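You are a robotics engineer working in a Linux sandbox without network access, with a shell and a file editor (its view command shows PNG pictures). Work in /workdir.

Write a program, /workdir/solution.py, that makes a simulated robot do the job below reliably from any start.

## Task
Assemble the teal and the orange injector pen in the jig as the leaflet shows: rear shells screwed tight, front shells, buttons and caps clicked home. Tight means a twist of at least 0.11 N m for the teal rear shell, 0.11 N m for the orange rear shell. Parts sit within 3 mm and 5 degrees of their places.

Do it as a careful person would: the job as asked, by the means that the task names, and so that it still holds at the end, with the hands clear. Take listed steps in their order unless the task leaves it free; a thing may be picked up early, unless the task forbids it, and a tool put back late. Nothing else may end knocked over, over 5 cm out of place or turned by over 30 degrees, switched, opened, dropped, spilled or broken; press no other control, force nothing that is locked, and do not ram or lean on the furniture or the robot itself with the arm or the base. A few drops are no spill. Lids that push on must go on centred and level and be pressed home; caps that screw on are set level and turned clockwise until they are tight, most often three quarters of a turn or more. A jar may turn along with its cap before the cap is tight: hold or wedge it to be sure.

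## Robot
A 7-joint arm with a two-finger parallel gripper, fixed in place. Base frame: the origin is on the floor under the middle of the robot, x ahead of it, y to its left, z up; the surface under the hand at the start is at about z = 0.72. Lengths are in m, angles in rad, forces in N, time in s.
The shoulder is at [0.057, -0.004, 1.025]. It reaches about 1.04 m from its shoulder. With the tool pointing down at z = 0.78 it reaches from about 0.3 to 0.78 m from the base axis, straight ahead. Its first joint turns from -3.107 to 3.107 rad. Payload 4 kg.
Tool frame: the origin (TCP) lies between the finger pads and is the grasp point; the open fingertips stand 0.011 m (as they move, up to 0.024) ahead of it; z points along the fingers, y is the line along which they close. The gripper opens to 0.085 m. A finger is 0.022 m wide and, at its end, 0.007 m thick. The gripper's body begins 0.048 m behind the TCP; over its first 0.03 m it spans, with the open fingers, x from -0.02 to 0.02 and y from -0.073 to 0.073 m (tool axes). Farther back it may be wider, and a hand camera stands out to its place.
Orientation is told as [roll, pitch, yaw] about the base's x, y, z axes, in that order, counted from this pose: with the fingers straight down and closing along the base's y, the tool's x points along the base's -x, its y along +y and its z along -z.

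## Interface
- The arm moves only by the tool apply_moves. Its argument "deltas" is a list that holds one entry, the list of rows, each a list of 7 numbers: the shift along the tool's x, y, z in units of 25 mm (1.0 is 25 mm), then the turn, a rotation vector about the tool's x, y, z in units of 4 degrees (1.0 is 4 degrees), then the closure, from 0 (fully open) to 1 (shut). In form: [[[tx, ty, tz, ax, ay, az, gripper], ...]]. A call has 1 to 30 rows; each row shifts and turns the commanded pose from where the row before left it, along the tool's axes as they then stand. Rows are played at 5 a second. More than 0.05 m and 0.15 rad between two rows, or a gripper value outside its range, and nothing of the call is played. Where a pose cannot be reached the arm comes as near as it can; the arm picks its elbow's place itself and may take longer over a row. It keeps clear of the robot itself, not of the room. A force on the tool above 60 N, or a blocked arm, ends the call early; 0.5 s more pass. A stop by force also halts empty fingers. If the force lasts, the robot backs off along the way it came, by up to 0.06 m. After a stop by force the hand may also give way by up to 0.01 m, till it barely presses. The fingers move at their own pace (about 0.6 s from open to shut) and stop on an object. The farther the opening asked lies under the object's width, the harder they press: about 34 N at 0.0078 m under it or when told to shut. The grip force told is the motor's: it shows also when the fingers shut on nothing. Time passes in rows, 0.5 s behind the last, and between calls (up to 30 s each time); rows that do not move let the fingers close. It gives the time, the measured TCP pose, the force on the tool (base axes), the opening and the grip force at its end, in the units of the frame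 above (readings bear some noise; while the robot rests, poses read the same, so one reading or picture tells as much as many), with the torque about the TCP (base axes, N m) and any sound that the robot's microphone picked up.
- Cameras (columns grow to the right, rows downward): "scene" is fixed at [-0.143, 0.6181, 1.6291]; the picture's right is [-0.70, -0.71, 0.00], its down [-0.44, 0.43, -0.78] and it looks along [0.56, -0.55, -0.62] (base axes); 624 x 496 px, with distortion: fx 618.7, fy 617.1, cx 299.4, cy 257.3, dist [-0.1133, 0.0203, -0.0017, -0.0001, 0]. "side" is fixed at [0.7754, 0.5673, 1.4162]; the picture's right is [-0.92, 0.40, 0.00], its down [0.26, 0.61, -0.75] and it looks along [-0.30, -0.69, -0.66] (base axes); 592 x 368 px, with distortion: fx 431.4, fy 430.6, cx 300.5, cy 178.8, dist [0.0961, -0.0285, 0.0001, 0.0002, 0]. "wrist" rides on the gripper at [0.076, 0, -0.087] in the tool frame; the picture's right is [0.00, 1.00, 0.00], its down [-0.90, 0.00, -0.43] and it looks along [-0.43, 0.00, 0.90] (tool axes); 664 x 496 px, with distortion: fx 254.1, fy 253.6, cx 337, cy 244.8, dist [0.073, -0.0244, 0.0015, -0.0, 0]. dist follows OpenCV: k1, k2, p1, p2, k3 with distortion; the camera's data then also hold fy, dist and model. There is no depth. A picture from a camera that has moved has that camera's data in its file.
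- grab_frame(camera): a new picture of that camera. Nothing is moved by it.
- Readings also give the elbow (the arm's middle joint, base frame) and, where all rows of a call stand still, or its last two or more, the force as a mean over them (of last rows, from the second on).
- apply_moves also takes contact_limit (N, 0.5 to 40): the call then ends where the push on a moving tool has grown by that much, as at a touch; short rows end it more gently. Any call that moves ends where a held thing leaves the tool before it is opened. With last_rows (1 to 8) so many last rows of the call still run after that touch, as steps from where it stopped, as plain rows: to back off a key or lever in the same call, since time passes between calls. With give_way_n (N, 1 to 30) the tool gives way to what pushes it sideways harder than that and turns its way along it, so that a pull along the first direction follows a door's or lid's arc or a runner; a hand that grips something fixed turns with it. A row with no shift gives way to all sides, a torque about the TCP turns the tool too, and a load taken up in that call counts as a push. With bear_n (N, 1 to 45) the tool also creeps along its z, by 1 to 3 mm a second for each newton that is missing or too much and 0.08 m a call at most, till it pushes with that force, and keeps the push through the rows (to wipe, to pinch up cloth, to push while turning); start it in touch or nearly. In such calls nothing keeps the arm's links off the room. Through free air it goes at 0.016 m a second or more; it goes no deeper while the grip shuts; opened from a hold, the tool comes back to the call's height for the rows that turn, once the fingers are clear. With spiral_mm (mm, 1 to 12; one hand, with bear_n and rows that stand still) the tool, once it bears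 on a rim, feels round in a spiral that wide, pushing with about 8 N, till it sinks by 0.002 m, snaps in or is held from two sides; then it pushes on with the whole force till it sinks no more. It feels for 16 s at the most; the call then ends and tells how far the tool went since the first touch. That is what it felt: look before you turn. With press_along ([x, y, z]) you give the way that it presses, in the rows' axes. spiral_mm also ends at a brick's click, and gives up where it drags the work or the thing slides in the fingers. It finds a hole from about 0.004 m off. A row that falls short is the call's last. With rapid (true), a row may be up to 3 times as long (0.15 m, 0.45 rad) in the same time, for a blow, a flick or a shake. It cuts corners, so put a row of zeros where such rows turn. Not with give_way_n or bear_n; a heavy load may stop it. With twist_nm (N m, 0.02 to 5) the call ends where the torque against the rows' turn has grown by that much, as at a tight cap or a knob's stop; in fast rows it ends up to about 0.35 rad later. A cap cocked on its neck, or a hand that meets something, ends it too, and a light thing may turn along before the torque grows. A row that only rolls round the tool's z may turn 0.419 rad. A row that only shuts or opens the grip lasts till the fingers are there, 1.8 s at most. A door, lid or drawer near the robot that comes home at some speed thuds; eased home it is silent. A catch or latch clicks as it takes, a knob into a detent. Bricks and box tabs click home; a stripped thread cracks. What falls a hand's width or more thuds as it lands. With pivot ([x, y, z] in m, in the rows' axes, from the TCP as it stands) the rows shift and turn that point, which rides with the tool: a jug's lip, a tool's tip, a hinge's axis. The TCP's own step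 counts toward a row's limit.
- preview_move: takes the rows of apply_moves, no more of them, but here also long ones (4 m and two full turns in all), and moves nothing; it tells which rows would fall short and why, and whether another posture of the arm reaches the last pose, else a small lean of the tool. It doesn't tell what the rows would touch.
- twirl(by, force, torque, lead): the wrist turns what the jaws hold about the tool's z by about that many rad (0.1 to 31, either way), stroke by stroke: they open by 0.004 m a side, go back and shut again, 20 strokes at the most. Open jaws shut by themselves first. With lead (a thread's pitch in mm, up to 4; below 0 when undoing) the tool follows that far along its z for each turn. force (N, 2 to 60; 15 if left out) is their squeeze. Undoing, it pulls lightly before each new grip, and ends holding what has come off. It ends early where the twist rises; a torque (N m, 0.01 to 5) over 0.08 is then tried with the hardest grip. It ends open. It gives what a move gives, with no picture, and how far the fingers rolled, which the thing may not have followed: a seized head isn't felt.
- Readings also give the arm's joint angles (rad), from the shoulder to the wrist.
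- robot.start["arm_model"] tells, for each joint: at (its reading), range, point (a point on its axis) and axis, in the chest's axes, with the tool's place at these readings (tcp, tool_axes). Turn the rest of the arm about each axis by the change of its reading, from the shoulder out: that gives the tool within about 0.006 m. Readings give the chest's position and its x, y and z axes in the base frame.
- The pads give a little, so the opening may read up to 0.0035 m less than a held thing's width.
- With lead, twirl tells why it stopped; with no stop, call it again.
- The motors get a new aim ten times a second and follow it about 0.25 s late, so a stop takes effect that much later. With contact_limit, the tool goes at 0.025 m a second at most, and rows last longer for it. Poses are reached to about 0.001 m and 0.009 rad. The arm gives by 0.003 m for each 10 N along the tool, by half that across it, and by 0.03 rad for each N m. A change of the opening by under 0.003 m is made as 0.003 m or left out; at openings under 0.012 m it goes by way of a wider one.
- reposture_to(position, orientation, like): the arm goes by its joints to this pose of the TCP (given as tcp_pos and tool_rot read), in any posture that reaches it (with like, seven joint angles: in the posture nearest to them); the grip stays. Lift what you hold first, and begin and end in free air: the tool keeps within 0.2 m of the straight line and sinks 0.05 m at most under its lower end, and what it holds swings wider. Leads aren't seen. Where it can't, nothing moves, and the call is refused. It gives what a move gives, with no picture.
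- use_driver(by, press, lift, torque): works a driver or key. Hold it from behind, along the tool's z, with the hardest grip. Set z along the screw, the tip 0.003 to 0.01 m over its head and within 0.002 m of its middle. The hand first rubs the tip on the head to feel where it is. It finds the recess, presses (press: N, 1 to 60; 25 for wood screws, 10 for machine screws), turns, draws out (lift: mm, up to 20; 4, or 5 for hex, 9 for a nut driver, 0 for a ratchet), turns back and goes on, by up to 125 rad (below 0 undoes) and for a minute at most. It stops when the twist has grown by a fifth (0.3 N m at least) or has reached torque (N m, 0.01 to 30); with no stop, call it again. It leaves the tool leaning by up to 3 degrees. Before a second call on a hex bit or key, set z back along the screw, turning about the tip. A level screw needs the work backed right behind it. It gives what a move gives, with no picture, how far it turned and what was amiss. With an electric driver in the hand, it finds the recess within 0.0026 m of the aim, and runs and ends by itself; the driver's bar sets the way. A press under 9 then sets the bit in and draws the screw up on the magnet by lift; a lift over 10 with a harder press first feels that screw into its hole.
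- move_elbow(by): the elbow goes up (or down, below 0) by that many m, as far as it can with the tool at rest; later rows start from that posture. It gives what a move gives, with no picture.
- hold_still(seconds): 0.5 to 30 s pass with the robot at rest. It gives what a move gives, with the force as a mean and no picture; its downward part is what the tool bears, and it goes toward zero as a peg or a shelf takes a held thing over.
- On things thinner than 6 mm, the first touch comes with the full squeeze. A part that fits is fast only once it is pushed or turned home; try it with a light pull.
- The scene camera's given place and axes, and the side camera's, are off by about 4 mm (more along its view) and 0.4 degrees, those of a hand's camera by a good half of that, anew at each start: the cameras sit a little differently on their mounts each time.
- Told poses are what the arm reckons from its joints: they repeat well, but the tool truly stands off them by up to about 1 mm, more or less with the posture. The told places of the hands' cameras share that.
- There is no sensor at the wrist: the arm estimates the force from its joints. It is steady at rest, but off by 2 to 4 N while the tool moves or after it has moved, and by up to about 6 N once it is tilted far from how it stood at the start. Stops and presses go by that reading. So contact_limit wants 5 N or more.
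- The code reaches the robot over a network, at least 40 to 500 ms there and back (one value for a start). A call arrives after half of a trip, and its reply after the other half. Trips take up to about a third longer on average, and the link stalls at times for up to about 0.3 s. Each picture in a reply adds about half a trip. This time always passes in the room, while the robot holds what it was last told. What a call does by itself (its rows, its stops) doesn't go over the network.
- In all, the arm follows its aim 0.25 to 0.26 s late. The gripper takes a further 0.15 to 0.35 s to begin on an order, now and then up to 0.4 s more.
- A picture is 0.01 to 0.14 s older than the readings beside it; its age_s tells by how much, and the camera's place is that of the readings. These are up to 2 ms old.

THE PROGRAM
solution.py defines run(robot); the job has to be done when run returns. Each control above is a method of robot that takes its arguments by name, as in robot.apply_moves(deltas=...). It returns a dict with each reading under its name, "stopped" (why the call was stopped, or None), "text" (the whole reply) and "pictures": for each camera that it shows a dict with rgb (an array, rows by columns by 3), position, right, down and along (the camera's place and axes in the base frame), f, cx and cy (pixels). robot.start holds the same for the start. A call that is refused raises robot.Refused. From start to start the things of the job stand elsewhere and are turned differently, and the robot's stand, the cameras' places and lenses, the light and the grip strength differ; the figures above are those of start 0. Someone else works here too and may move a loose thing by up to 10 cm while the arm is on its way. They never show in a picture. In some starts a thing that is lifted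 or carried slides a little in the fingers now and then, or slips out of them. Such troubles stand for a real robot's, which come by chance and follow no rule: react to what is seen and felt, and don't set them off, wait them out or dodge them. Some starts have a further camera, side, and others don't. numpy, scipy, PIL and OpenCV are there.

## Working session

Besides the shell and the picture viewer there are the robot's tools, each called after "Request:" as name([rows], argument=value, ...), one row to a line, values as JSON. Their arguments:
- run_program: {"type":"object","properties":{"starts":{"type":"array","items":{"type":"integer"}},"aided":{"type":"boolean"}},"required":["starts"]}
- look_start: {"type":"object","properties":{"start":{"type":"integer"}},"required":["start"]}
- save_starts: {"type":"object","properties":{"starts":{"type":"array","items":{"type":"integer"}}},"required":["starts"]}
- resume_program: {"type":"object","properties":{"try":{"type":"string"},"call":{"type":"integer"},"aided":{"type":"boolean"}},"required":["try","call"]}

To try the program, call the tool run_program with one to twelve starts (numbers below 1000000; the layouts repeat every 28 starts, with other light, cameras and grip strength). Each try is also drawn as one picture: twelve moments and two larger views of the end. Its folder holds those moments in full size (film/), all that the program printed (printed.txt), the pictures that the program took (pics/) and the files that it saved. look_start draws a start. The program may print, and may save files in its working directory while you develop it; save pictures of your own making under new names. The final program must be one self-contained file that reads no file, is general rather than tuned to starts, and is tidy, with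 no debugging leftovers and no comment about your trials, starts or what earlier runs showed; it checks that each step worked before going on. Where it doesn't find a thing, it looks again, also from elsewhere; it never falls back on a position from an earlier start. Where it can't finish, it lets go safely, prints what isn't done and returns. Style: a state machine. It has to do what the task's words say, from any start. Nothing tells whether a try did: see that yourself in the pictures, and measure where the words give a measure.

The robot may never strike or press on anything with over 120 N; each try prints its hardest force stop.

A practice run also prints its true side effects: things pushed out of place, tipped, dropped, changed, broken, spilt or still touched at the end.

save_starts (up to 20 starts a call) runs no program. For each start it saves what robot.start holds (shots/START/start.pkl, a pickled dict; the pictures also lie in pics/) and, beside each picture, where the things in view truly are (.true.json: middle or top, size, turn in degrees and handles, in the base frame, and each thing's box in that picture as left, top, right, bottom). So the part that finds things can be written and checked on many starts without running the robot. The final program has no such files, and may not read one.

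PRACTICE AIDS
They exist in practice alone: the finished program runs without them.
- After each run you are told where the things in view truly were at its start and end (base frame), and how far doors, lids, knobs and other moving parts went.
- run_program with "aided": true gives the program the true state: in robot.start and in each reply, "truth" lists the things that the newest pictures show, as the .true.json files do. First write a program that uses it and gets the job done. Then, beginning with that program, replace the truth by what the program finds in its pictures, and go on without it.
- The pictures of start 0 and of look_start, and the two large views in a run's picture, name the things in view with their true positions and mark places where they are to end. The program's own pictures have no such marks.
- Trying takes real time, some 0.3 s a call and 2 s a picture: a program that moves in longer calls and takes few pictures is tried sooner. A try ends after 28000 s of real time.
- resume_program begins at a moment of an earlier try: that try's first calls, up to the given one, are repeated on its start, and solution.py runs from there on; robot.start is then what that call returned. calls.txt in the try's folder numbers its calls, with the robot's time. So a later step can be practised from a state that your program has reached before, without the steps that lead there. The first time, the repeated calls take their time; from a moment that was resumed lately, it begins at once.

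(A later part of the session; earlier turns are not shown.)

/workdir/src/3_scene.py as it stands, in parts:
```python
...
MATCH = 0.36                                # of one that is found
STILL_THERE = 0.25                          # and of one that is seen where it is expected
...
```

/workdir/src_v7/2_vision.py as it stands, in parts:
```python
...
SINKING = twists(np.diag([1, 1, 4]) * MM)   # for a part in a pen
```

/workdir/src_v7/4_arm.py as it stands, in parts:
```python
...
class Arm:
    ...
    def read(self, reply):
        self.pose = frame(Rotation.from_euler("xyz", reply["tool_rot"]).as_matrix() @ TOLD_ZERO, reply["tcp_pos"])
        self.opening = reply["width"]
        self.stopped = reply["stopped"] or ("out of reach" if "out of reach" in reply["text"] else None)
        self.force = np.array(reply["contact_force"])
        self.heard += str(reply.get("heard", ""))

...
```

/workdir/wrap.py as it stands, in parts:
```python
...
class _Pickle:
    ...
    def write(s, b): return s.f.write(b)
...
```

```bash
cd /workdir && cat wrap.py
```

```text
# ======== dev wrapper ========
import pickle as _pk, time as _time, copy as _copy
_LIMIT = 1900
_T = {'t': 0, 't0': 0, 'n': 0, 'pic': 0, 'truth': [], 'state': ''}
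_NAMES = {'syringe': 'labelled syringe', 'spring': 'drive spring'}
def _r(v, k=1e3, d=1): return np.round(np.asarray(v, float) * k, d).tolist()
def _true(th):
    nm = ((th.colour + ' ') if th.colour else '') + _NAMES.get(th.kind, th.kind)
    c = [t for t in _T['truth'] if t['name'] == nm]
    if not c: return ''
    t = min(c, key=lambda t: np.linalg.norm(np.array(t['centre']) - th.centre))
    return f"true-est {_r(np.array(t['centre']) - th.centre)} tilt {t['tilt']} yaw {t['yaw']}"
class _Robot:
    def __init__(s, r): s.r = r; s.start = r.start; s.Refused = r.Refused
    def __getattr__(s, name):
        def call(**kw):
            if _T['t'] - _T['t0'] > _LIMIT or _T['n'] > 2000: raise RuntimeError('watchdog')
            rep = getattr(s.r, name)(**kw); _T['n'] += 1
            if 'truth' in rep and name == 'grab_frame': _T['truth'] = rep['truth']
            if 'time' in rep: _T['t'] = rep['time']
            opts = {k: v for k, v in kw.items() if k not in ('deltas', 'camera', 'press_along')}
            if name != 'grab_frame' and (opts or rep['stopped'] or rep.get('heard') or len(kw['deltas'][0]) == 1):
                print(f"      call {_T['n']} t {_T['t']} rows {len(kw.get('deltas', [[]])[0])} {opts if name == 'apply_moves' else name} p {_r(rep['tcp_pos'])} F {rep['contact_force']} Mz {rep['moment'][2]} w {_r(rep['width'])} ff {rep['finger_force']} {rep.get('heard', '')} {(rep['stopped'] or '')[:110]}")
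            return rep
        return call
def _wrap(cls, name, after):
    f = getattr(cls, name)
    def g(self, *a, **k):
        out = f(self, *a, **k); after(self, out, *a); return out
    g.__name__ = name; setattr(cls, name, g)
def _state(name):
    f = getattr(Job, name)
    def g(self):
        _T['state'] = name
        print(f"{name} [call {_T['n']} t {_T['t']} cpu {_time.process_time():.0f}] {self.todo[0] if self.todo and name == 'choose' else ''}")
        out = f(self)
        if name == 'choose' and out and out.__name__ == 'approach':
            m = self.move; a, b = stance_of(np.array([m.pick.pose, m.place.pose]))
            print(f"   {m.part} at {_r(m.part.centre, d=0)} ax {_r(m.part.axis, 1, 2)} -> {_r(m.goal.base, d=0)} ax {_r(m.goal.axis, 1, 2)} tilt {np.degrees(np.arctan2(m.grip.axis[0], -m.grip.axis[2])):.0f} base {_r(m.grip.base, d=0)} room {_r([m.pick.opening - m.width, m.place.opening - m.width], d=0)} drop {_r(m.place.drop)} pick {_r(a[3:], 1, 2)} place {_r(b[3:], 1, 2)}")
        if name == 'lift': print(f'   load {self.tare - self.arm.force[2]:.1f}')
        if name == 'survey':
            print('   mount', _r(self.scene.mount), 'missing', self.scene.missing(), 'posts', len(self.scene.posts))
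            for p in self.scene.loose: print('    ', p, _r(p.centre, d=0), _r(p.axis, 1, 2))
        return out
    g.__name__ = name; setattr(Job, name, g)
for _n, _f in list(vars(Job).items()):
    if callable(_f) and _f.__code__.co_argcount == 1 and _n not in ('__init__', 'run', 'look', 'body', 'seat', 'home', 'let_go', 'step_done'): _state(_n)
def _looked(arm, view, *a):
    _T['pic'] += 1; j = _T['job']; S = j.scene
    _pk.dump(dict(state=_T['state'], call=_T['n'], pose=arm.pose, opening=arm.opening, eye=view.told_eye, mount=S.mount, plates=S.plates, posts=S.posts, loose=S.loose, nests=S.nests, pens=S.pens, held=j.held, move=j.move, todo=j.todo, truth=_T['truth']) | {'v': 1}, _Pickle(f"ctx/{_T['pic']:03d}.pkl"))
class _Pickle:
    def __init__(s, path): s.f = open(path, 'wb', buffering=0)
    def write(s, b): return s.f.write(b)
def _plain(o):
    if isinstance(o, (Thing, Plate, Move, Spot)): return (type(o).__name__, {k: _plain(v) for k, v in vars(o).items()})
    if isinstance(o, list): return [_plain(v) for v in o]
    if isinstance(o, dict): return {k: _plain(v) for k, v in o.items()}
    return o
def _looked(arm, view, *a):
    _T['pic'] += 1; j = _T['job']; S = j.scene
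    with open('ctx.pkl', 'ab') as f:
        _pk.dump(_plain(dict(pic=_T['pic'], state=_T['state'], call=_T['n'], pose=arm.pose, opening=arm.opening, eye=view.told_eye, mount=S.mount, plates=S.plates, posts=S.posts, loose=S.loose, nests=S.nests, pens=S.pens, held=j.held, move=j.move, todo=j.todo, truth=_T['truth'])), f)
_wrap(Arm, 'look', _looked)
def _recognised(s, out, th, views, *a):
    if _T['state'] == 'survey': return
    more = ''
    if _T['state'] == 'check' and _T['job'].mounting and th.kind != 'safety cap':
        nxt = s.seat(PARTS[PARTS.index(th.kind) + 1], _T['job'].todo[0][1]); nxt.base += (nxt.kind == 'rear shell') * THREAD * UP; o = s.things()
        more = f"absent {nxt.kind[:6]} {s.rate(nxt, views, [v.without(o) for v in views], o, SINKING):.2f} dz {(th.base[2] - _T['job'].move.goal.base[2]) * 1e3:.1f}"
    print(f"   pic {_T['pic']} recognise {th} {out:.2f} base {_r(th.base)} {_true(th)} {more}")
_wrap(Scene, 'recognise', _recognised)
_wrap(Job, 'sight_held', lambda j, out, *a: print(f"   pic {_T['pic']} held now {_r(j.held.base - j.move.grip.base)} {_true(j.held.moved(j.arm.pose))}"))
_wrap(Job, 'sight_pen', lambda j, out, v: print(f"   pic {_T['pic']} pen {_r(j.nest.base[:2])} " + ' | '.join(_true(p) for p in j.pen if p.kind[-5:] == 'shell')))
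_wrap(Job, 'touch', lambda j, out, *a: print(f"   touch {out * 1e3:.1f}"))
_wrap(Scene, 'tray_shift', lambda s, out, h, v: print(f'   tray_shift {out:.2f} {h}'))
_wrap(Scene, 'pens_stand', lambda s, out, v: print(f'   pens_stand {out}'))
_taper = taper
def taper(*a):
    out = _taper(*a); print(f"   taper {out * 1e3:.2f} axis {_r(a[0].axis, 1, 2)} views {len(a[1])}"); return out
def _probe(arm, out, poses, *a):
    if len(poses) and _T['truth']:
        T = arm.robot.r.grab_frame(camera='scene')['truth']; c = _T['job'].todo[0][1]
        g = {t['name'].split()[1]: t for t in T if t['name'].startswith(c)}
        if 'rear' in g and 'front' in g: print('      probe rear z', g['rear']['centre'][2], 'yaw', g['rear']['yaw'], 'front', g['front']['yaw'], 'rel', (g['rear']['yaw'] - g['front']['yaw'] + 180) % 360 - 180, 'tilt', g['rear']['tilt'])
_wrap(Arm, 'bear', _probe)
def run(robot):
    import traceback
    import signal
    cv2.setNumThreads(1); _T['t0'] = _T['t'] = robot.start['time']
    def _cpu(*a): raise RuntimeError('cpu watchdog')
    try: signal.signal(signal.SIGPROF, _cpu); signal.setitimer(signal.ITIMER_PROF, 800)
    except Exception as e: print('no timer', e)
    _T['job'] = job = Job(_Robot(robot))
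    try: job.run()
    except Exception: print(traceback.format_exc())
    print('END', _T['t'], 'cpu', _time.process_time(), '\n' * 3000)
```

```bash
cd /workdir && cat src/6_job.py
```

```text
# ---------------------------------------------------------------- the job

CLICKING = ("front shell", "trigger button", "safety cap")
THREAD = 6 * MM                             # how far a rear shell sinks as it is screwed on
TOLERANCE = 3 * MM
LIGHT = 2.0                                 # N; a load that reads less than this is a part alone
SQUEEZE = 9 * MM                            # how far under a part's width the fingers are told to close
ARCS = ((0.50, 0.85, 7, 0.0, -1.57), (0.70, 0.65, 6, 0.35, 0.0), (0.64, 0.65, 6, 0.0, 1.57))
PATIENCE = 30                               # the effort spent on one step at most: a move counts 1, a setback 3


class Job:
    """The state machine. Each state does one thing, checks it, and returns the state that follows."""

    def __init__(self, robot):
        self.arm, self.scene = Arm(robot), Scene()
        self.todo = [(kind, colour) for kind in PARTS for colour in COLOURS]
        self.move = self.held = None
        self.mounting = self.unsure = False
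        self.surveys = self.effort = self.tare = 0

    def run(self):
        state = self.begin
        while state:
            try:
                state = state()
            except (Setback, self.arm.robot.Refused) as trouble:
                print(f"Setback in state {state.__name__}: {trouble}")
                self.effort += 3
                state = self.recover if self.effort < PATIENCE else self.give_up

    # What the states share.

    @property
    def nest(self):
        return self.scene.nests[self.todo[0][1]]

    @property
    def pen(self):
        return self.scene.pens[self.todo[0][1]]

    @property
    def begun(self):
        """Whether the part whose turn it is sits on its pen already."""
        return bool(self.pen) and self.pen[-1].kind == self.todo[0][0]

    @property
    def holding(self):
        return self.held is not None and abs(self.arm.opening - self.move.width) < 3 * MM

    def seat(self):
        """The part whose turn it is, as it is to be let go."""
        seat = self.scene.seat(*self.todo[0])
        seat.base += (seat.kind == "rear shell") * THREAD * UP
        return seat

    def home(self):
        return 0.5, stance_of(self.arm.pose[None])[0, 1], 1.03, 0, 0, ARCS[0][4]

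    def body(self, slip=SLIP):
        """Points on the hand and on what it holds, in the tool's frame."""
        hand = hand_points(*sorted((round(self.arm.opening, 3), self.arm.aim_opening)))
        return np.r_[hand, load_points(self.held, slip)] if self.held else hand

    def above(self, pose, height):
        """The pose, raised or lowered till the hand and its load are just above a height."""
        return raised(pose, height + 10 * MM - placed(pose, self.body(0.0))[:, 2].min())

    def travel(self, pose):
        """Goes over everything to a pose, or to the lowest clear place above it."""
        self.arm.go(*Relief(self.scene).route(self.arm.aim, pose, self.body()))

    def look(self):
        view = self.arm.look(self.scene.mount)
        view.know_plates(self.scene.plates)
        return view

    def look_at(self, thing, earlier=()):
        """A close picture of a thing's upper end, from another side than the earlier ones."""
        relief, point = Relief(self.scene), np.r_[thing.centre[:2], thing.top - 10 * MM]
        pose = relief.viewpoint(point, self.arm.aim, self.body(), earlier)
        self.arm.go(*relief.route(self.arm.aim, pose, self.body()))
        return self.look()

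    def look_round(self, thing):
        first = self.look_at(thing)
        return [first, self.look_at(thing, [first])]

    def update_scene(self, views, least):
        """Takes stock of the table. The part whose turn it is counts as on its pen if it rates above least there."""
        if self.move and self.scene.is_seated(self.seat(), views, least):
            self.pen.append(self.seat())
        self.scene.take_stock(views)
        self.scene.map_clutter(views)

    def sight_held(self, view):
        """Finds out from a picture whether the held part has slid down in the fingers, or moved otherwise."""
        pose = self.arm.pose
        x, y, z = pose[:3, :3].T
        sinking = twists([4 * MM * UP, 0.8 * MM * x, 0.8 * MM * y], [0.015 * y])
        swinging = twists([4 * MM * x, 0.8 * MM * y, 4 * MM * z], [0.1 * y])
        guesses = []
        for sunk, moves, doubt in ((0, sinking, 0.0), (8, sinking, 0.1), (17, sinking, 0.1), (0, swinging, 0.15)):
            part = self.held.moved(raised(pose, -sunk * MM))
            share = fit([([part], moves)], [view], self.scene.things())[0]
            if moves is sinking:
                part = self.held.moved(raised(pose, part.base[2] - self.held.moved(pose).base[2]))
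            guesses.append((share - doubt, part.moved(np.linalg.inv(pose))))
        seen = max(guesses, key=lambda guess: guess[0])[1]
        seen.base[1] = seen.axis[1] = 0
        if np.linalg.norm(seen.base - self.held.base) > 2 * MM:
            self.held = seen

    def sight_pen(self, view):
        """Corrects the place of the pen by a picture. The jig stands fast, so the search is a narrow one."""
        sharp = [thing for thing in [self.nest, *self.pen] if thing.colour]
        others = self.scene.things(*sharp) + ([self.held.moved(self.arm.pose)] if self.held else [])
        before = self.nest.base
        fit([(sharp, SLIDING / 3)], [view], others, blurs=(1.3, 0.9, 0.6, 0.5))
        middle = (before + self.nest.base)[:2] / 2
        for thing in [self.nest, *self.pen]:
            thing.base = np.r_[middle, thing.base[2]]

    def over_pen(self, opening, rise, heading):
        """Brings the fingers over the pen; gives the pose at which their tips are that far above its nest's floor."""
        def pose():
            x, y, z = self.nest.base
            return pose_of((np.hypot(x, y), np.arctan2(y, x), z + rise + fingertip(opening), 0, 0, heading))

        self.travel(raised(pose(), 0.02))
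        self.arm.grip(opening)
        self.sight_pen(self.look())
        self.arm.go(raised(pose(), 0.012))
        return pose()

    def touch(self, pose):
        """Lowers the fingertips onto the pen; gives how far above a pose they meet it."""
        if not self.arm.feel(raised(pose, -8 * MM), 6):
            raise Setback(f"the {self.pen[-1]} is not felt")
        return self.arm.pose[2, 3] - pose[2, 3]

    def let_go(self):
        self.held = None
        if self.arm.opening > self.arm.aim_opening + 2 * MM:
            self.arm.grip(self.arm.opening + 8 * MM)

    def step_done(self):
        self.todo.pop(0)
        self.effort = 0
        return self.choose

    # The states.

    def begin(self):
        with suppress(self.arm.robot.Refused):
            self.arm.unfold(self.home())
        self.arm.grip(STROKE)
        return self.survey

    def survey(self):
        """Takes pictures along three arcs over the table, from other places each time, and finds things in them."""
        scene, side = self.scene, (1 if self.arm.pose[1, 3] > 0 else -1) * (1 + 0.12 * (self.surveys % 3))
        views, relief = [], Relief(scene)
        self.surveys += 1
        for distance, span, count, lean, heading in ARCS:
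            for bearing in np.linspace(span, -span, count) * side:
                pose = pose_of((distance, bearing, 0.94, lean, 0, -heading * (-1) ** self.surveys))
                self.arm.go(*relief.route(self.arm.aim, pose, self.body()))
                views.append(self.arm.look(scene.mount))
            side = -side
        if len(scene.plates) < 3 and not scene.lay_out(views):
            raise Setback("the trays and the jig are not found")
        scene.follow_trays(views)
        for colour in COLOURS:
            views += self.look_round([scene.nests[colour], *scene.pens[colour]][-1])
        for view in views:
            view.know_plates(scene.plates)
        if self.begun:
            self.pen.pop()
        if not scene.pens_stand(views):
            self.effort += PATIENCE // 2
            raise Setback("a pen no longer stands in its nest")
        self.update_scene(views, MATCH)
        for part in [part for part in scene.loose if not part.upright or scene.recognise(part, views) < SURE]:
            views += self.look_round(part)
        self.update_scene(views, STILL_THERE)
        scene.cramped = [part for part in scene.loose if part.upright and shut_in(scene, part)]
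        self.unsure = False
        return self.choose

    def choose(self):
        """Plans what comes next: the part whose turn it is to its seat, or else a part out of the way."""
        if not self.todo:
            return self.finish
        self.effort += 1
        if self.effort > PATIENCE:
            return self.give_up
        if self.unsure:
            return self.recover
        seat = self.seat()
        if self.begun:
            return self.screw if seat.kind == "rear shell" else self.press
        if not any(part.name == seat.name for part in self.scene.loose):
            raise Setback(f"the {seat} is not found")
        self.move = next_move(self.scene, seat)
        if not self.move:
            raise Setback(f"no way to bring the {seat} to its seat is open")
        self.mounting = self.move.goal is seat
        return self.approach

    def approach(self):
        """Goes over the part and makes sure, from two heights, that it is still there.

        A spring shows no sharp rim, so it takes pictures from its sides as well to place it."""
        move, part = self.move, self.move.part
        self.arm.grip(move.pick.opening)
        planned, views = part.centre, self.look_round(part) if part.kind == "spring" else []
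        self.travel(move.pick.pose)
        for last in (False, True):
            views.append(self.look())
            if self.scene.recognise(part, views) < STILL_THERE:
                self.scene.forget(part)
                raise Setback(f"the {part} is not where it was")
            if np.linalg.norm(part.centre - planned) > 3 * MM:
                return self.choose
            if not last:
                self.arm.go(self.above(aligned(move.pick.pose, move.grip, part), part.top))
        return self.grasp

    def grasp(self):
        move, arm = self.move, self.arm
        self.tare = arm.force[2]
        if arm.feel(aligned(move.pick.pose, move.grip, move.part), 10):
            raise Setback(f"the hand met something at the {move.part}")
        arm.grip(move.width - SQUEEZE)
        self.scene.forget(move.part)
        self.held = move.part.moved(np.linalg.inv(arm.pose))
        self.held.base[1] = self.held.axis[1] = 0
        if not self.holding:
            raise Setback(f"the {move.part} is not gripped")
        return self.lift

    def lift(self):
        """Raises the part and weighs it. If it feels heavy and its tray is seen to come along, it is set down again."""
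        arm, start = self.arm, self.arm.pose
        for height in (25 * MM, 50 * MM):
            arm.go(raised(start, height))
            if self.tare - arm.force[2] < LIGHT:
                return self.carry
        if self.scene.tray_shift(self.held.moved(arm.pose), self.look()) < 0.2:
            return self.carry
        arm.go(start)
        self.let_go()
        self.effort += PATIENCE // 2
        raise Setback(f"the {self.move.part} is stuck fast")

    def carry(self):
        self.travel(self.move.place.pose)
        return self.line_up

    def line_up(self):
        """Sees how the part lies in the fingers and where the pen stands, and brings the one over the other."""
        move = self.move
        for _ in range(2):
            if not self.holding:
                raise Setback(f"the {move.part} has left the fingers")
            view, entry = self.look(), move.goal.top if not move.goal.upright else move.goal.base[2] + 16 * MM
            if move.part.kind != "spring":
                self.sight_held(view)
            if self.mounting:
                self.sight_pen(view)
                move.goal.base[:2], entry = self.nest.base[:2], [self.nest, *self.pen][-1].top
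            self.arm.go(self.above(aligned(move.place.pose, self.held, move.goal), entry))
        return self.insert

    def insert(self):
        """Lowers the part till it is felt to rest; one that is caught on a rim feels round for its way in."""
        move, arm = self.move, self.arm
        pose = raised(aligned(move.place.pose, self.held, move.goal), move.place.drop)
        allowed = 20 * MM if not self.mounting else 5 * MM if move.part.kind == "trigger button" else 8 * MM
        arm.heard = ""
        arm.feel(raised(pose, 0.0 if move.place.drop else -3 * MM), 8)
        for _ in range(3 * self.mounting):
            height = arm.pose[2, 3] - pose[2, 3]
            if height < allowed or not self.holding:
                break
            arm.bear([], 8, spiral_mm=3)
            arm.feel(raised(arm.aim, pose[2, 3] - arm.aim[2, 3] - 1 * MM), 8)
            if arm.pose[2, 3] - pose[2, 3] > height - 5 * MM:
                break
        if not self.holding:
            raise Setback(f"the {move.part} has left the fingers")
        if arm.pose[2, 3] - pose[2, 3] > allowed:
            raise Setback(f"the {move.part} is caught above its place")
        return self.release

    def release(self):
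        move = self.move
        self.arm.grip(move.place.opening)
        self.held = None
        self.arm.go(self.above(self.arm.aim, move.goal.top + move.place.drop))
        return self.check

    def check(self):
        """Looks, from a second side if need be, whether the part that was let go is in its place."""
        part, views = self.move.goal, []
        (self.pen if self.mounting else self.scene.loose).append(part)
        for least in (MATCH, STILL_THERE if self.mounting else MATCH):
            views.append(self.look_at(part, views))
            seen = part.moved(np.eye(4))
            if self.scene.recognise(seen, views, SINKING if self.mounting else None, part) > least:
                break
        else:
            self.scene.forget(part)
            raise Setback(f"the {part} is not seen where it was let go")
        if not self.mounting:
            part.base, part.axis = seen.base, seen.axis
            self.scene.find_mouth(part, views)
            return self.choose
        loose = part.kind == "rear shell" or (part.kind in CLICKING and "snap" not in self.arm.heard)
        return self.choose if loose or seen.base[2] - part.base[2] > TOLERANCE else self.step_done()

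    def press(self):
        """Feels with shut fingers how high the part sits, and presses one that clicks till it is heard to."""
        arm, part = self.arm, self.pen[-1]
        pose = self.over_pen(0.0, SEATS[part.kind] + part.shape.length, stance_of(arm.aim[None])[0, 5])
        height = self.touch(pose)
        if part.kind in CLICKING and height < 2 * TOLERANCE:
            for force in (14, 26, 34):
                if "snap" not in arm.heard:
                    arm.bear([], force)
            arm.go(raised(pose, 12 * MM))
            height = self.touch(pose)
        arm.go(raised(pose, 0.02))
        if abs(height) > TOLERANCE:
            raise Setback(f"the {part} sits {height / MM:.0f} mm off its seat")
        return self.step_done()

    def screw(self):
        """Turns the rear shell by its stub while the fingertips bear on its shoulder, which holds the pen in its nest.

        It is tight when it is down and a second whole stroke under the firmest push no longer sinks it: the pen
        has then slipped in its nest, which takes more than the twist that is asked for."""
        arm, shell = self.arm, self.pen[-1]
        stub, heading, firm = 2 * shell.shape.radii[-1], 2.6, 0
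        pose = self.over_pen(stub + 7 * MM, SEATS[shell.kind] + shell.shape.bottoms[-1], heading)
        height = self.touch(pose)
        for _ in range(9):
            if not -TOLERANCE < height < THREAD + TOLERANCE:
                break
            arm.grip(0.0)
            if abs(arm.opening - stub) > 2.5 * MM:
                raise Setback(f"the stub of the {shell} is not gripped")
            force = 12 if height > 4.5 * MM else 25 if height > 2.6 * MM else 38
            firm += arm.bear(arm.rolled(2 * heading), force, twist_nm=0.6) and force == 38
            arm.grip(stub + 7 * MM)
            arm.go(raised(arm.aim, 20 * MM))
            arm.play(arm.rolled(stance_of(arm.aim[None])[0, 5] - heading))
            arm.go(raised(pose, height + 11 * MM))
            before, height = height, self.touch(pose)
            if firm > 1 and force == 38 and abs(before - height) < 0.7 * MM:
                arm.go(raised(pose, 0.025))
                shell.base = self.scene.seat(*self.todo[0]).base
                return self.step_done()
        raise Setback(f"the {shell} does not screw down")

    def recover(self):
        """Puts down a part that is still held; else gets clear, to look everything over."""
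        self.unsure = True
        self.arm.play([self.arm.aim])
        if self.holding:
            self.move = Relief(self.scene).put_aside(self.move, self.arm.pose, self.held)
            self.mounting = False
            return self.carry
        self.let_go()
        self.travel(pose_of(self.home()))
        return self.begin

    def finish(self):
        with suppress(Setback, self.arm.robot.Refused):
            self.travel(pose_of(self.home()))
        print("Both pens are assembled.")

    def give_up(self):
        with suppress(Setback, self.arm.robot.Refused):
            if self.holding:
                pose = Relief(self.scene).put_aside(self.move, self.arm.pose, self.held).place.pose
                self.travel(pose)
                self.arm.feel(raised(pose, -3 * MM), 8)
        with suppress(Setback, self.arm.robot.Refused):
            self.let_go()
            self.travel(pose_of(self.home()))
        print("Not done:", ", ".join(f"{kind} of the {colour} pen" for kind, colour in self.todo))


def run(robot):
    Job(robot).run()
```

```bash
cd /workdir && cat src/3_scene.py
```

```text
# ---------------------------------------------------------------- finding things

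TRAY_HALF = np.array([85, 85]) * MM
JIG_HALF = np.array([85, 40]) * MM
NEST_GAP = 90 * MM
SEATS = dict(zip(PARTS, np.array([0, 4, 7, 71, 104, 66, 142, 143]) * MM))   # of each part's base, above the jig
CLUTTER_CELL = 5 * MM
TRAY_PLACES = (  # where on a tray (mm), the post that stands there, and the part that usually does
    ((-62, -60), "low ring", "nose cap"), ((0, -60), "stud", "safety cap"),
    ((-62, 0), "peg", None), ((0, 0), "short tube", None), ((62, 0), "tall tube", None),
    ((-62, 60), "stud", "trigger button"), ((0, 60), "socket", "front shell"), ((62, 60), "socket", "rear shell"))


def find_trays(views):
    """The two dark squares on the table."""
    cell = 2 * MM
    xy = grid(cell)
    dark = mosaic(views, [view.looks["dark"] for view in views], xy, PLATE)
    table = mosaic(views, [view.looks["table"] for view in views], xy, PLATE)
    size = int(np.hypot(*dark.shape))
    inner, outer = (2 * int((TRAY_HALF[0] + more) / cell) + 1 for more in (0, 8 * MM))
    found = []
    for heading in np.arange(0, np.pi / 2, 0.02):
        spin = turn(UP * heading)[1::-1, 1::-1]
        to_grid = np.c_[spin, np.array(dark.shape[::-1]) / 2 - spin @ (size / 2, size / 2)]
        d, t = (cv2.warpAffine(m, to_grid, (size, size), flags=cv2.INTER_LINEAR | cv2.WARP_INVERSE_MAP)
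                for m in (dark, table))
        rim = cv2.blur(t, (outer, outer)) * outer ** 2 - cv2.blur(t, (inner, inner)) * inner ** 2
        score = cv2.blur(d - 2 * t, (inner, inner)) + 0.5 * rim / (outer ** 2 - inner ** 2)
        for _ in COLOURS:
            _, top, _, at = cv2.minMaxLoc(score)
            found.append((top, Plate(AREA[0] + ((to_grid @ (*at, 1))[::-1] + 0.5) * cell, heading, TRAY_HALF)))
            cv2.circle(score, at, inner, -1, -1)
    trays = []
    for top, tray in sorted(found, key=lambda f: -f[0]):
        if top > 0.8 and all(other.outside(tray.middle) > 0.06 for other in trays):
            trays.append(tray)
    return trays[:2]


def floor_at(xy, plates):
    """The height of what a thing at these places rests on."""
    on_plate = np.zeros(xy.shape[:-1], bool)
    for plate in plates:
        on_plate |= plate.outside(xy) < 3 * MM
    return np.where(on_plate, PLATE, TABLE)


def candidates(kind, colour, xy, floor, axes, views, frees, count):
    """The poses of a thing at places xy, with one of the axes, that match the pictures best."""
    shape = SHAPES[kind]
    spread = disc(8 + shape.hole / MM if colour else 1)
    signs = [cv2.dilate(view.looks[colour or "pale"] & free, spread) for view, free in zip(views, frees)]
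    kept, centres, score = {}, [np.zeros((0, 3))], [[]]
    for axis in axes:
        lift = round(shape.length / 2 * abs(axis[2]) + shape.radius * np.hypot(axis[0], axis[1]), 4)
        if lift not in kept:
            kept[lift] = at_height(xy, floor + lift)[mosaic(views, signs, xy, floor + lift) > 0.4]
        match, seen = likeness(kind, colour, kept[lift], np.tile(axis, (len(kept[lift]), 1)), views, frees)
        centres.append(kept[lift])
        score.append(match * ramp(seen, 0.1, 0.4))
    axes = np.repeat(axes, [len(some) for some in centres[1:]], 0)
    centres, score = np.concatenate(centres), np.concatenate(score)
    things = []
    while len(things) < count and len(score) and score.max() > 0.25:
        i = score.argmax()
        things.append(Thing(kind, colour, centres[i] - axes[i] * shape.length / 2, axes[i].copy()))
        score[(np.linalg.norm(centres - centres[i], axis=1) < 12 * MM) & (axes @ axes[i] > 0.8)] = 0
    return things


def nearest_views(views, point, count=5):
    showing = [view for view in views if sample(view.clear, view.project(point[None]))[0] > 0]
    return sorted(showing, key=lambda view: np.linalg.norm(view.eye - point))[:count]


def overlap(a, b):
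    """Whether two things would run into each other."""
    for one, other in ((a, b), (b, a)):
        points, bands = one.skin(4 * MM, -2 * MM), other.bands
        h = (points[:, None] - bands[:, :3]) @ other.axis
        out = np.linalg.norm(np.cross(points - other.base, other.axis), axis=1)[:, None]
        within = (h > 0) & (h < bands[:, 6]) & (out < bands[:, 7] - MM) & (out > other.shape.hole)
        if not one.shape.hole and within.any():
            return True
    return False


def freedom(thing):
    """The moves that are open to a thing that rests on something."""
    if abs(thing.axis[2]) > 0.999:
        return SLIDING
    sharp = thing.kind != "spring"          # its coils show no height
    return twists(np.diag([4, 4, 1.5 * sharp]) * MM, [0.2 * UP, 0.06 * sharp * unit(np.cross(thing.axis, UP))])


def sloping(*slopes):
    """Axes that point all round, at each of the slopes."""
    return np.concatenate([level(np.arange(0, 2 * np.pi, np.pi / 10)) * np.cos(a) + UP * np.sin(a) for a in slopes])


AXES = {"standing": UP[None], "inverted": -UP[None], "lying": sloping(0),
        "leaning": sloping(-1.1, -0.7, -0.3, 0.3, 0.7, 1.1)}
ODDS = {"standing": 1.0, "inverted": 0.85, "lying": 0.85, "leaning": 0.8}
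MOUTHS = {"nose cap": 1, "trigger button": -1, "safety cap": -1}    # cups: open at the upper end, or at the lower
SURE = 0.5                                  # the least rating of a thing that needs no closer look
MATCH = 0.36                                # of one that is found
STILL_THERE = 0.25                          # and of one that is seen where it is expected


class Scene:
    """What is known of the table: plates, posts, nests, loose parts, the pens so far, and a map of all else."""

    def __init__(self):
        self.mount = np.zeros(6)
        self.plates, self.posts, self.loose = [], [], []
        self.cramped = []                   # the loose parts that the growing pens would shut in
        self.nests = {}
        self.pens = {colour: [] for colour in COLOURS}
        self.clutter = np.full(grid(CLUTTER_CELL).shape[:2], TABLE, np.float32)
        self.table = np.ones(self.clutter.shape, bool)

    def parts(self):
        return self.loose + sum(self.pens.values(), [])

    def things(self, *but):
        return [thing for thing in self.posts + list(self.nests.values()) + self.parts() if thing not in but]

    def seat(self, kind, colour):
        """A part as it is to sit in a pen."""
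        return Thing(kind, None if kind in COLOURLESS else colour, self.nests[colour].base + SEATS[kind] * UP, UP)

    def missing(self):
        """The parts, as (kind, colour), whose place is not known."""
        wanted = [(kind, None if kind in COLOURLESS else colour) for kind in PARTS for colour in COLOURS]
        for part in self.parts():
            wanted.remove(part.name)
        return wanted

    def forget(self, part):
        for parts in (self.loose, *self.pens.values()):
            if part in parts:
                parts.remove(part)

    def rate(self, thing, views, frees, others, moves=None):
        """Fits a thing to the pictures and gives how well it then matches them, in colour and in edges."""
        moves, coiled = freedom(thing) if moves is None else moves, thing.kind == "spring" and thing.lying
        if coiled:                          # its edges are too faint to go by
            match_colours(thing, views, frees, moves)
        edges = fit([([thing], moves / 10 if coiled else moves)], nearest_views(views, thing.centre), others)[0]
        (colour,), _ = likeness(*thing.name, thing.centre[None], thing.axis[None], views, frees)
        return np.sqrt(max(colour, 0) * max(edges, 0.4 * coiled * colour))

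    def recognise(self, thing, views, moves=None, instead_of=None):
        """Rates a thing among those that are known."""
        others = self.things(thing, instead_of)
        return self.rate(thing, views, [view.without(others) for view in views], others, moves)

    def is_seated(self, seat, views, least):
        """Whether a part that is missing is seen on its pen, with a rating above least."""
        return seat.name in self.missing() and self.recognise(seat.moved(np.eye(4)), views, SINKING) > least

    def pens_stand(self, views):
        """Whether each pen that is begun is still seen in its nest."""
        return all(any(self.recognise(part.moved(np.eye(4)), views, SINKING, part) > MATCH for part in pen)
                   for pen in self.pens.values() if pen)

    def find(self, wanted, views, xy, postures):
        """Looks at the places xy for things of the wanted (kind, colour); gives those that match well enough."""
        known = self.things()
        frees = [view.without(known) for view in views]
        floor = floor_at(xy, self.plates)
        rated = []
        for (kind, colour), posture in product(sorted(set(wanted), key=str), postures):
            axes = AXES[posture]
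            if kind in COLOURLESS:          # both ends of these look alike
                axes = axes[axes @ (0.01, 1, 9) > 0]
            for thing in candidates(kind, colour, xy, floor, axes, views, frees, wanted.count((kind, colour)) + 2):
                if len(axes) > 1:
                    match_colours(thing, views, frees, freedom(thing))
                rating = self.rate(thing, views, frees, known)
                if rating > MATCH:
                    rated.append((rating * ODDS[posture], thing))
        wanted, found = list(wanted), []
        for _, thing in sorted(rated, key=lambda r: -r[0]):
            solid = [t for t in known + found if t not in self.posts]
            if thing.name in wanted and not any(overlap(thing, t) for t in solid):
                wanted.remove(thing.name)
                found.append(thing)
        return found

    def find_jig(self, views):
        """The teal and the orange ring between the trays that lie as far apart as the nests do."""
        xy = grid(2.5 * MM).reshape(-1, 2)
        xy = xy[np.linalg.norm(xy - np.mean([tray.middle for tray in self.plates], 0), axis=1) < 0.2]
        clears, floor = [view.clear for view in views], np.full(len(xy), PLATE)
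        teal, orange = ([(self.rate(ring, views, clears, []), ring)
                         for ring in candidates("nest", colour, xy, floor, UP[None], views, clears, 4)]
                        for colour in COLOURS)
        pairs = [(p + q, a, b) for p, a in teal for q, b in orange
                 if abs(np.linalg.norm(a.base - b.base) - NEST_GAP) < 6 * MM]
        if pairs:
            self.nests = dict(zip(COLOURS, max(pairs, key=lambda pair: pair[0])[1:]))
        return bool(pairs)

    def occupied(self, views, reach, shun=11):
        """The places on the table, within a reach of the plates, at which something small may stand or lie.

        The middles of bulky things are left out, and so many steps of what adjoins them."""
        xy = grid(CLUTTER_CELL)
        green = cv2.erode(np.uint8(mosaic(views, [view.looks["table"] for view in views], xy, TABLE) > 0.6), disc(3))
        self.table = cv2.fillConvexPoly(np.zeros_like(green), cv2.convexHull(cv2.findNonZero(green)), 1) > 0
        bare = mosaic(views, [cv2.erode(view.bare, disc(3)) for view in views], xy, floor_at(xy, self.plates) + 5 * MM)
        near = np.min([plate.outside(xy) for plate in self.plates], 0)
        taken = np.uint8(bare < 0.6)
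        bulk = cv2.erode(taken & (near > 0), disc(7))
        for _ in range(shun):
            bulk = cv2.dilate(bulk, disc(1.5)) & taken & (near > 0)
        places = xy[(taken > bulk) & (cv2.dilate(np.uint8(self.table), disc(3)) > 0) & (near < reach)]
        return (places[:, None] + np.array([(1, 1), (1, -1), (-1, 1), (-1, -1)]) * CLUTTER_CELL / 4).reshape(-1, 2)

    def lay_out(self, views):
        """Finds the trays and the jig, and the error of the camera's mount."""
        self.plates = find_trays(views)
        if len(self.plates) < 2:
            return False
        for view in views:
            view.know_plates(self.plates)
        if not self.find_jig(views):
            return False
        shells = [(kind, colour) for kind in ("front shell", "rear shell") for colour in COLOURS]
        self.calibrate(views, self.find(shells, views, self.occupied(views, 0.0), ["standing"]))
        teal, orange = (self.nests[colour].base[:2] for colour in COLOURS)
        self.plates = find_trays(views) + [Plate((teal + orange) / 2, np.arctan2(*(teal - orange)[::-1]), JIG_HALF)]
        return len(self.plates) == 3

    def take_stock(self, views):
        """Keeps the loose parts that are still where they were, and looks for those that are missing."""
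        self.loose = [part for part in self.loose if self.recognise(part, views) > MATCH]
        xy = self.occupied(views, 0.22)
        if not self.posts:
            self.loose += self.find([want for want in self.missing() if want[1]], views, xy, ["standing"])
            self.calibrate(views, self.loose)
            self.set_posts()
        self.loose += self.find([want for want in self.missing() if want[1]], views, xy, AXES)
        self.loose += self.find([want for want in self.missing() if not want[1]], views, xy, ["standing", "lying"])
        if self.missing():
            self.loose += self.find(self.missing(), views, self.occupied(views, 1.0, 0), AXES)
        for part in self.loose:
            self.find_mouth(part, views)
            if part.kind == "plunger rod" and part.lying and taper(part, views, self.things(part)) < 0:
                part.flip()

    def find_mouth(self, part, views):
        """Turns what is known of a cup end for end, if the pictures show it the other way round."""
        if part.kind in MOUTHS and MOUTHS[part.kind] * gape(part, views, self.things(part)) < -0.05:
            part.flip()

    def follow_trays(self, views):
        """Moves a tray that has been pushed, and its posts, to where it is now."""
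        for seen in find_trays(views):
            tray = min(self.plates[:2], key=lambda plate: np.linalg.norm(plate.middle - seen.middle))
            seen.heading = tray.heading + (seen.heading - tray.heading + np.pi / 4) % (np.pi / 2) - np.pi / 4
            if np.linalg.norm(seen.middle - tray.middle) > 5 * MM or abs(seen.heading - tray.heading) > 0.06:
                for post in self.posts:
                    if tray.outside(post.base[:2]) < 0:
                        post.base[:2] = seen.place(tray.local(post.base[:2]))
                tray.middle, tray.heading = seen.middle, seen.heading

    def tray_shift(self, held, view):
        """How much of the rim of the tray under a held part is not seen where it should be."""
        free, share = view.without([held, *self.things()], 2 * MM) > 0, 0.0
        for tray in self.plates[:2]:
            if tray.outside(held.centre[:2]) < 3 * MM:
                top, foot = (tray.outside(view.ground(z)) for z in (PLATE, TABLE))
                for look, gap in (("table", -top), ("dark", np.minimum(top, foot))):
                    wrong = view.looks[look][free & (abs(gap - 7 * MM) < 2 * MM)] > 127
                    share += wrong.sum() / (len(wrong) + 50)
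        return share

    def calibrate(self, views, parts):
        """Corrects the camera's mount and the places of the nests and of standing parts, all at once."""
        things = list(self.nests.values()) + [part for part in parts if part.axis[2] > 0.999 and part.kind != "spring"]
        fit([([thing], SLIDING) for thing in things], views, mount=self.mount, blurs=(4, 3, 2, 1.3, 0.9, 0.6, 0.5, 0.5))

    def set_posts(self):
        """Puts the posts on the trays, each turned and mirrored the way that its parts show."""
        self.posts = []
        places = np.array([place for place, _, _ in TRAY_PLACES]) * MM
        for tray in self.plates[:2]:
            ways = [tray.place(places[:, ::swap] * (sx, sy)) for swap in (1, -1) for sx in (1, -1) for sy in (1, -1)]
            votes = [sum(part.kind == kind and np.linalg.norm(part.base[:2] - xy) < 25 * MM
                         for xy, (_, _, kind) in zip(way, TRAY_PLACES) for part in self.loose) for way in ways]
            for way, vote in zip(ways, votes):
                if vote == max(votes):
                    self.posts += [Thing(post, None, np.r_[xy, PLATE], UP)
                                   for xy, (_, post, _) in zip(way, TRAY_PLACES)]

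    def map_clutter(self, views):
        """The height of whatever else stands on the table: the space through which nothing known is seen."""
        xy = grid(CLUTTER_CELL)
        known = self.things()
        through = [cv2.morphologyEx(view.bare | ~view.without(known, 2 * MM), cv2.MORPH_CLOSE, disc(1))
                   for view in views]
        through = [cv2.erode(packed(t > 127), disc(1)) & view.clear for t, view in zip(through, views)]
        self.clutter[:] = TABLE
        filled = self.table
        for z in np.arange(PLATE + 5 * MM, 1.0, 0.01):
            reached = filled | np.roll(filled, int(z > 0.75), 0)
            points = at_height(xy[reached], z)
            passes = sum(sample(t, view.project(points)) > 0.5 for t, view in zip(through, views))
            filled = np.zeros_like(filled)
            filled[reached] = passes < (2 if z < 0.8 else 1)
            self.clutter[filled] = z + 0.01
```

```bash
cd /workdir && python3 - <<'E'
p='src/3_scene.py'
s=open(p).read()
s=s.replace("views, SINKING, part) > MATCH for part in pen)","views, SINKING, part) > STILL_THERE for part in pen)")
open(p,'w').write(s)
import random
random.seed(20251225)
print([28*random.randrange(300,35000)+l for l in (20,20,20,3,9,14,25,1)])
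E
./build.sh && awk 'length>120{print FILENAME": "FNR}' src/*.py
```

```text
[146404, 22252, 41880, 921343, 796413, 965790, 978933, 521165]
```

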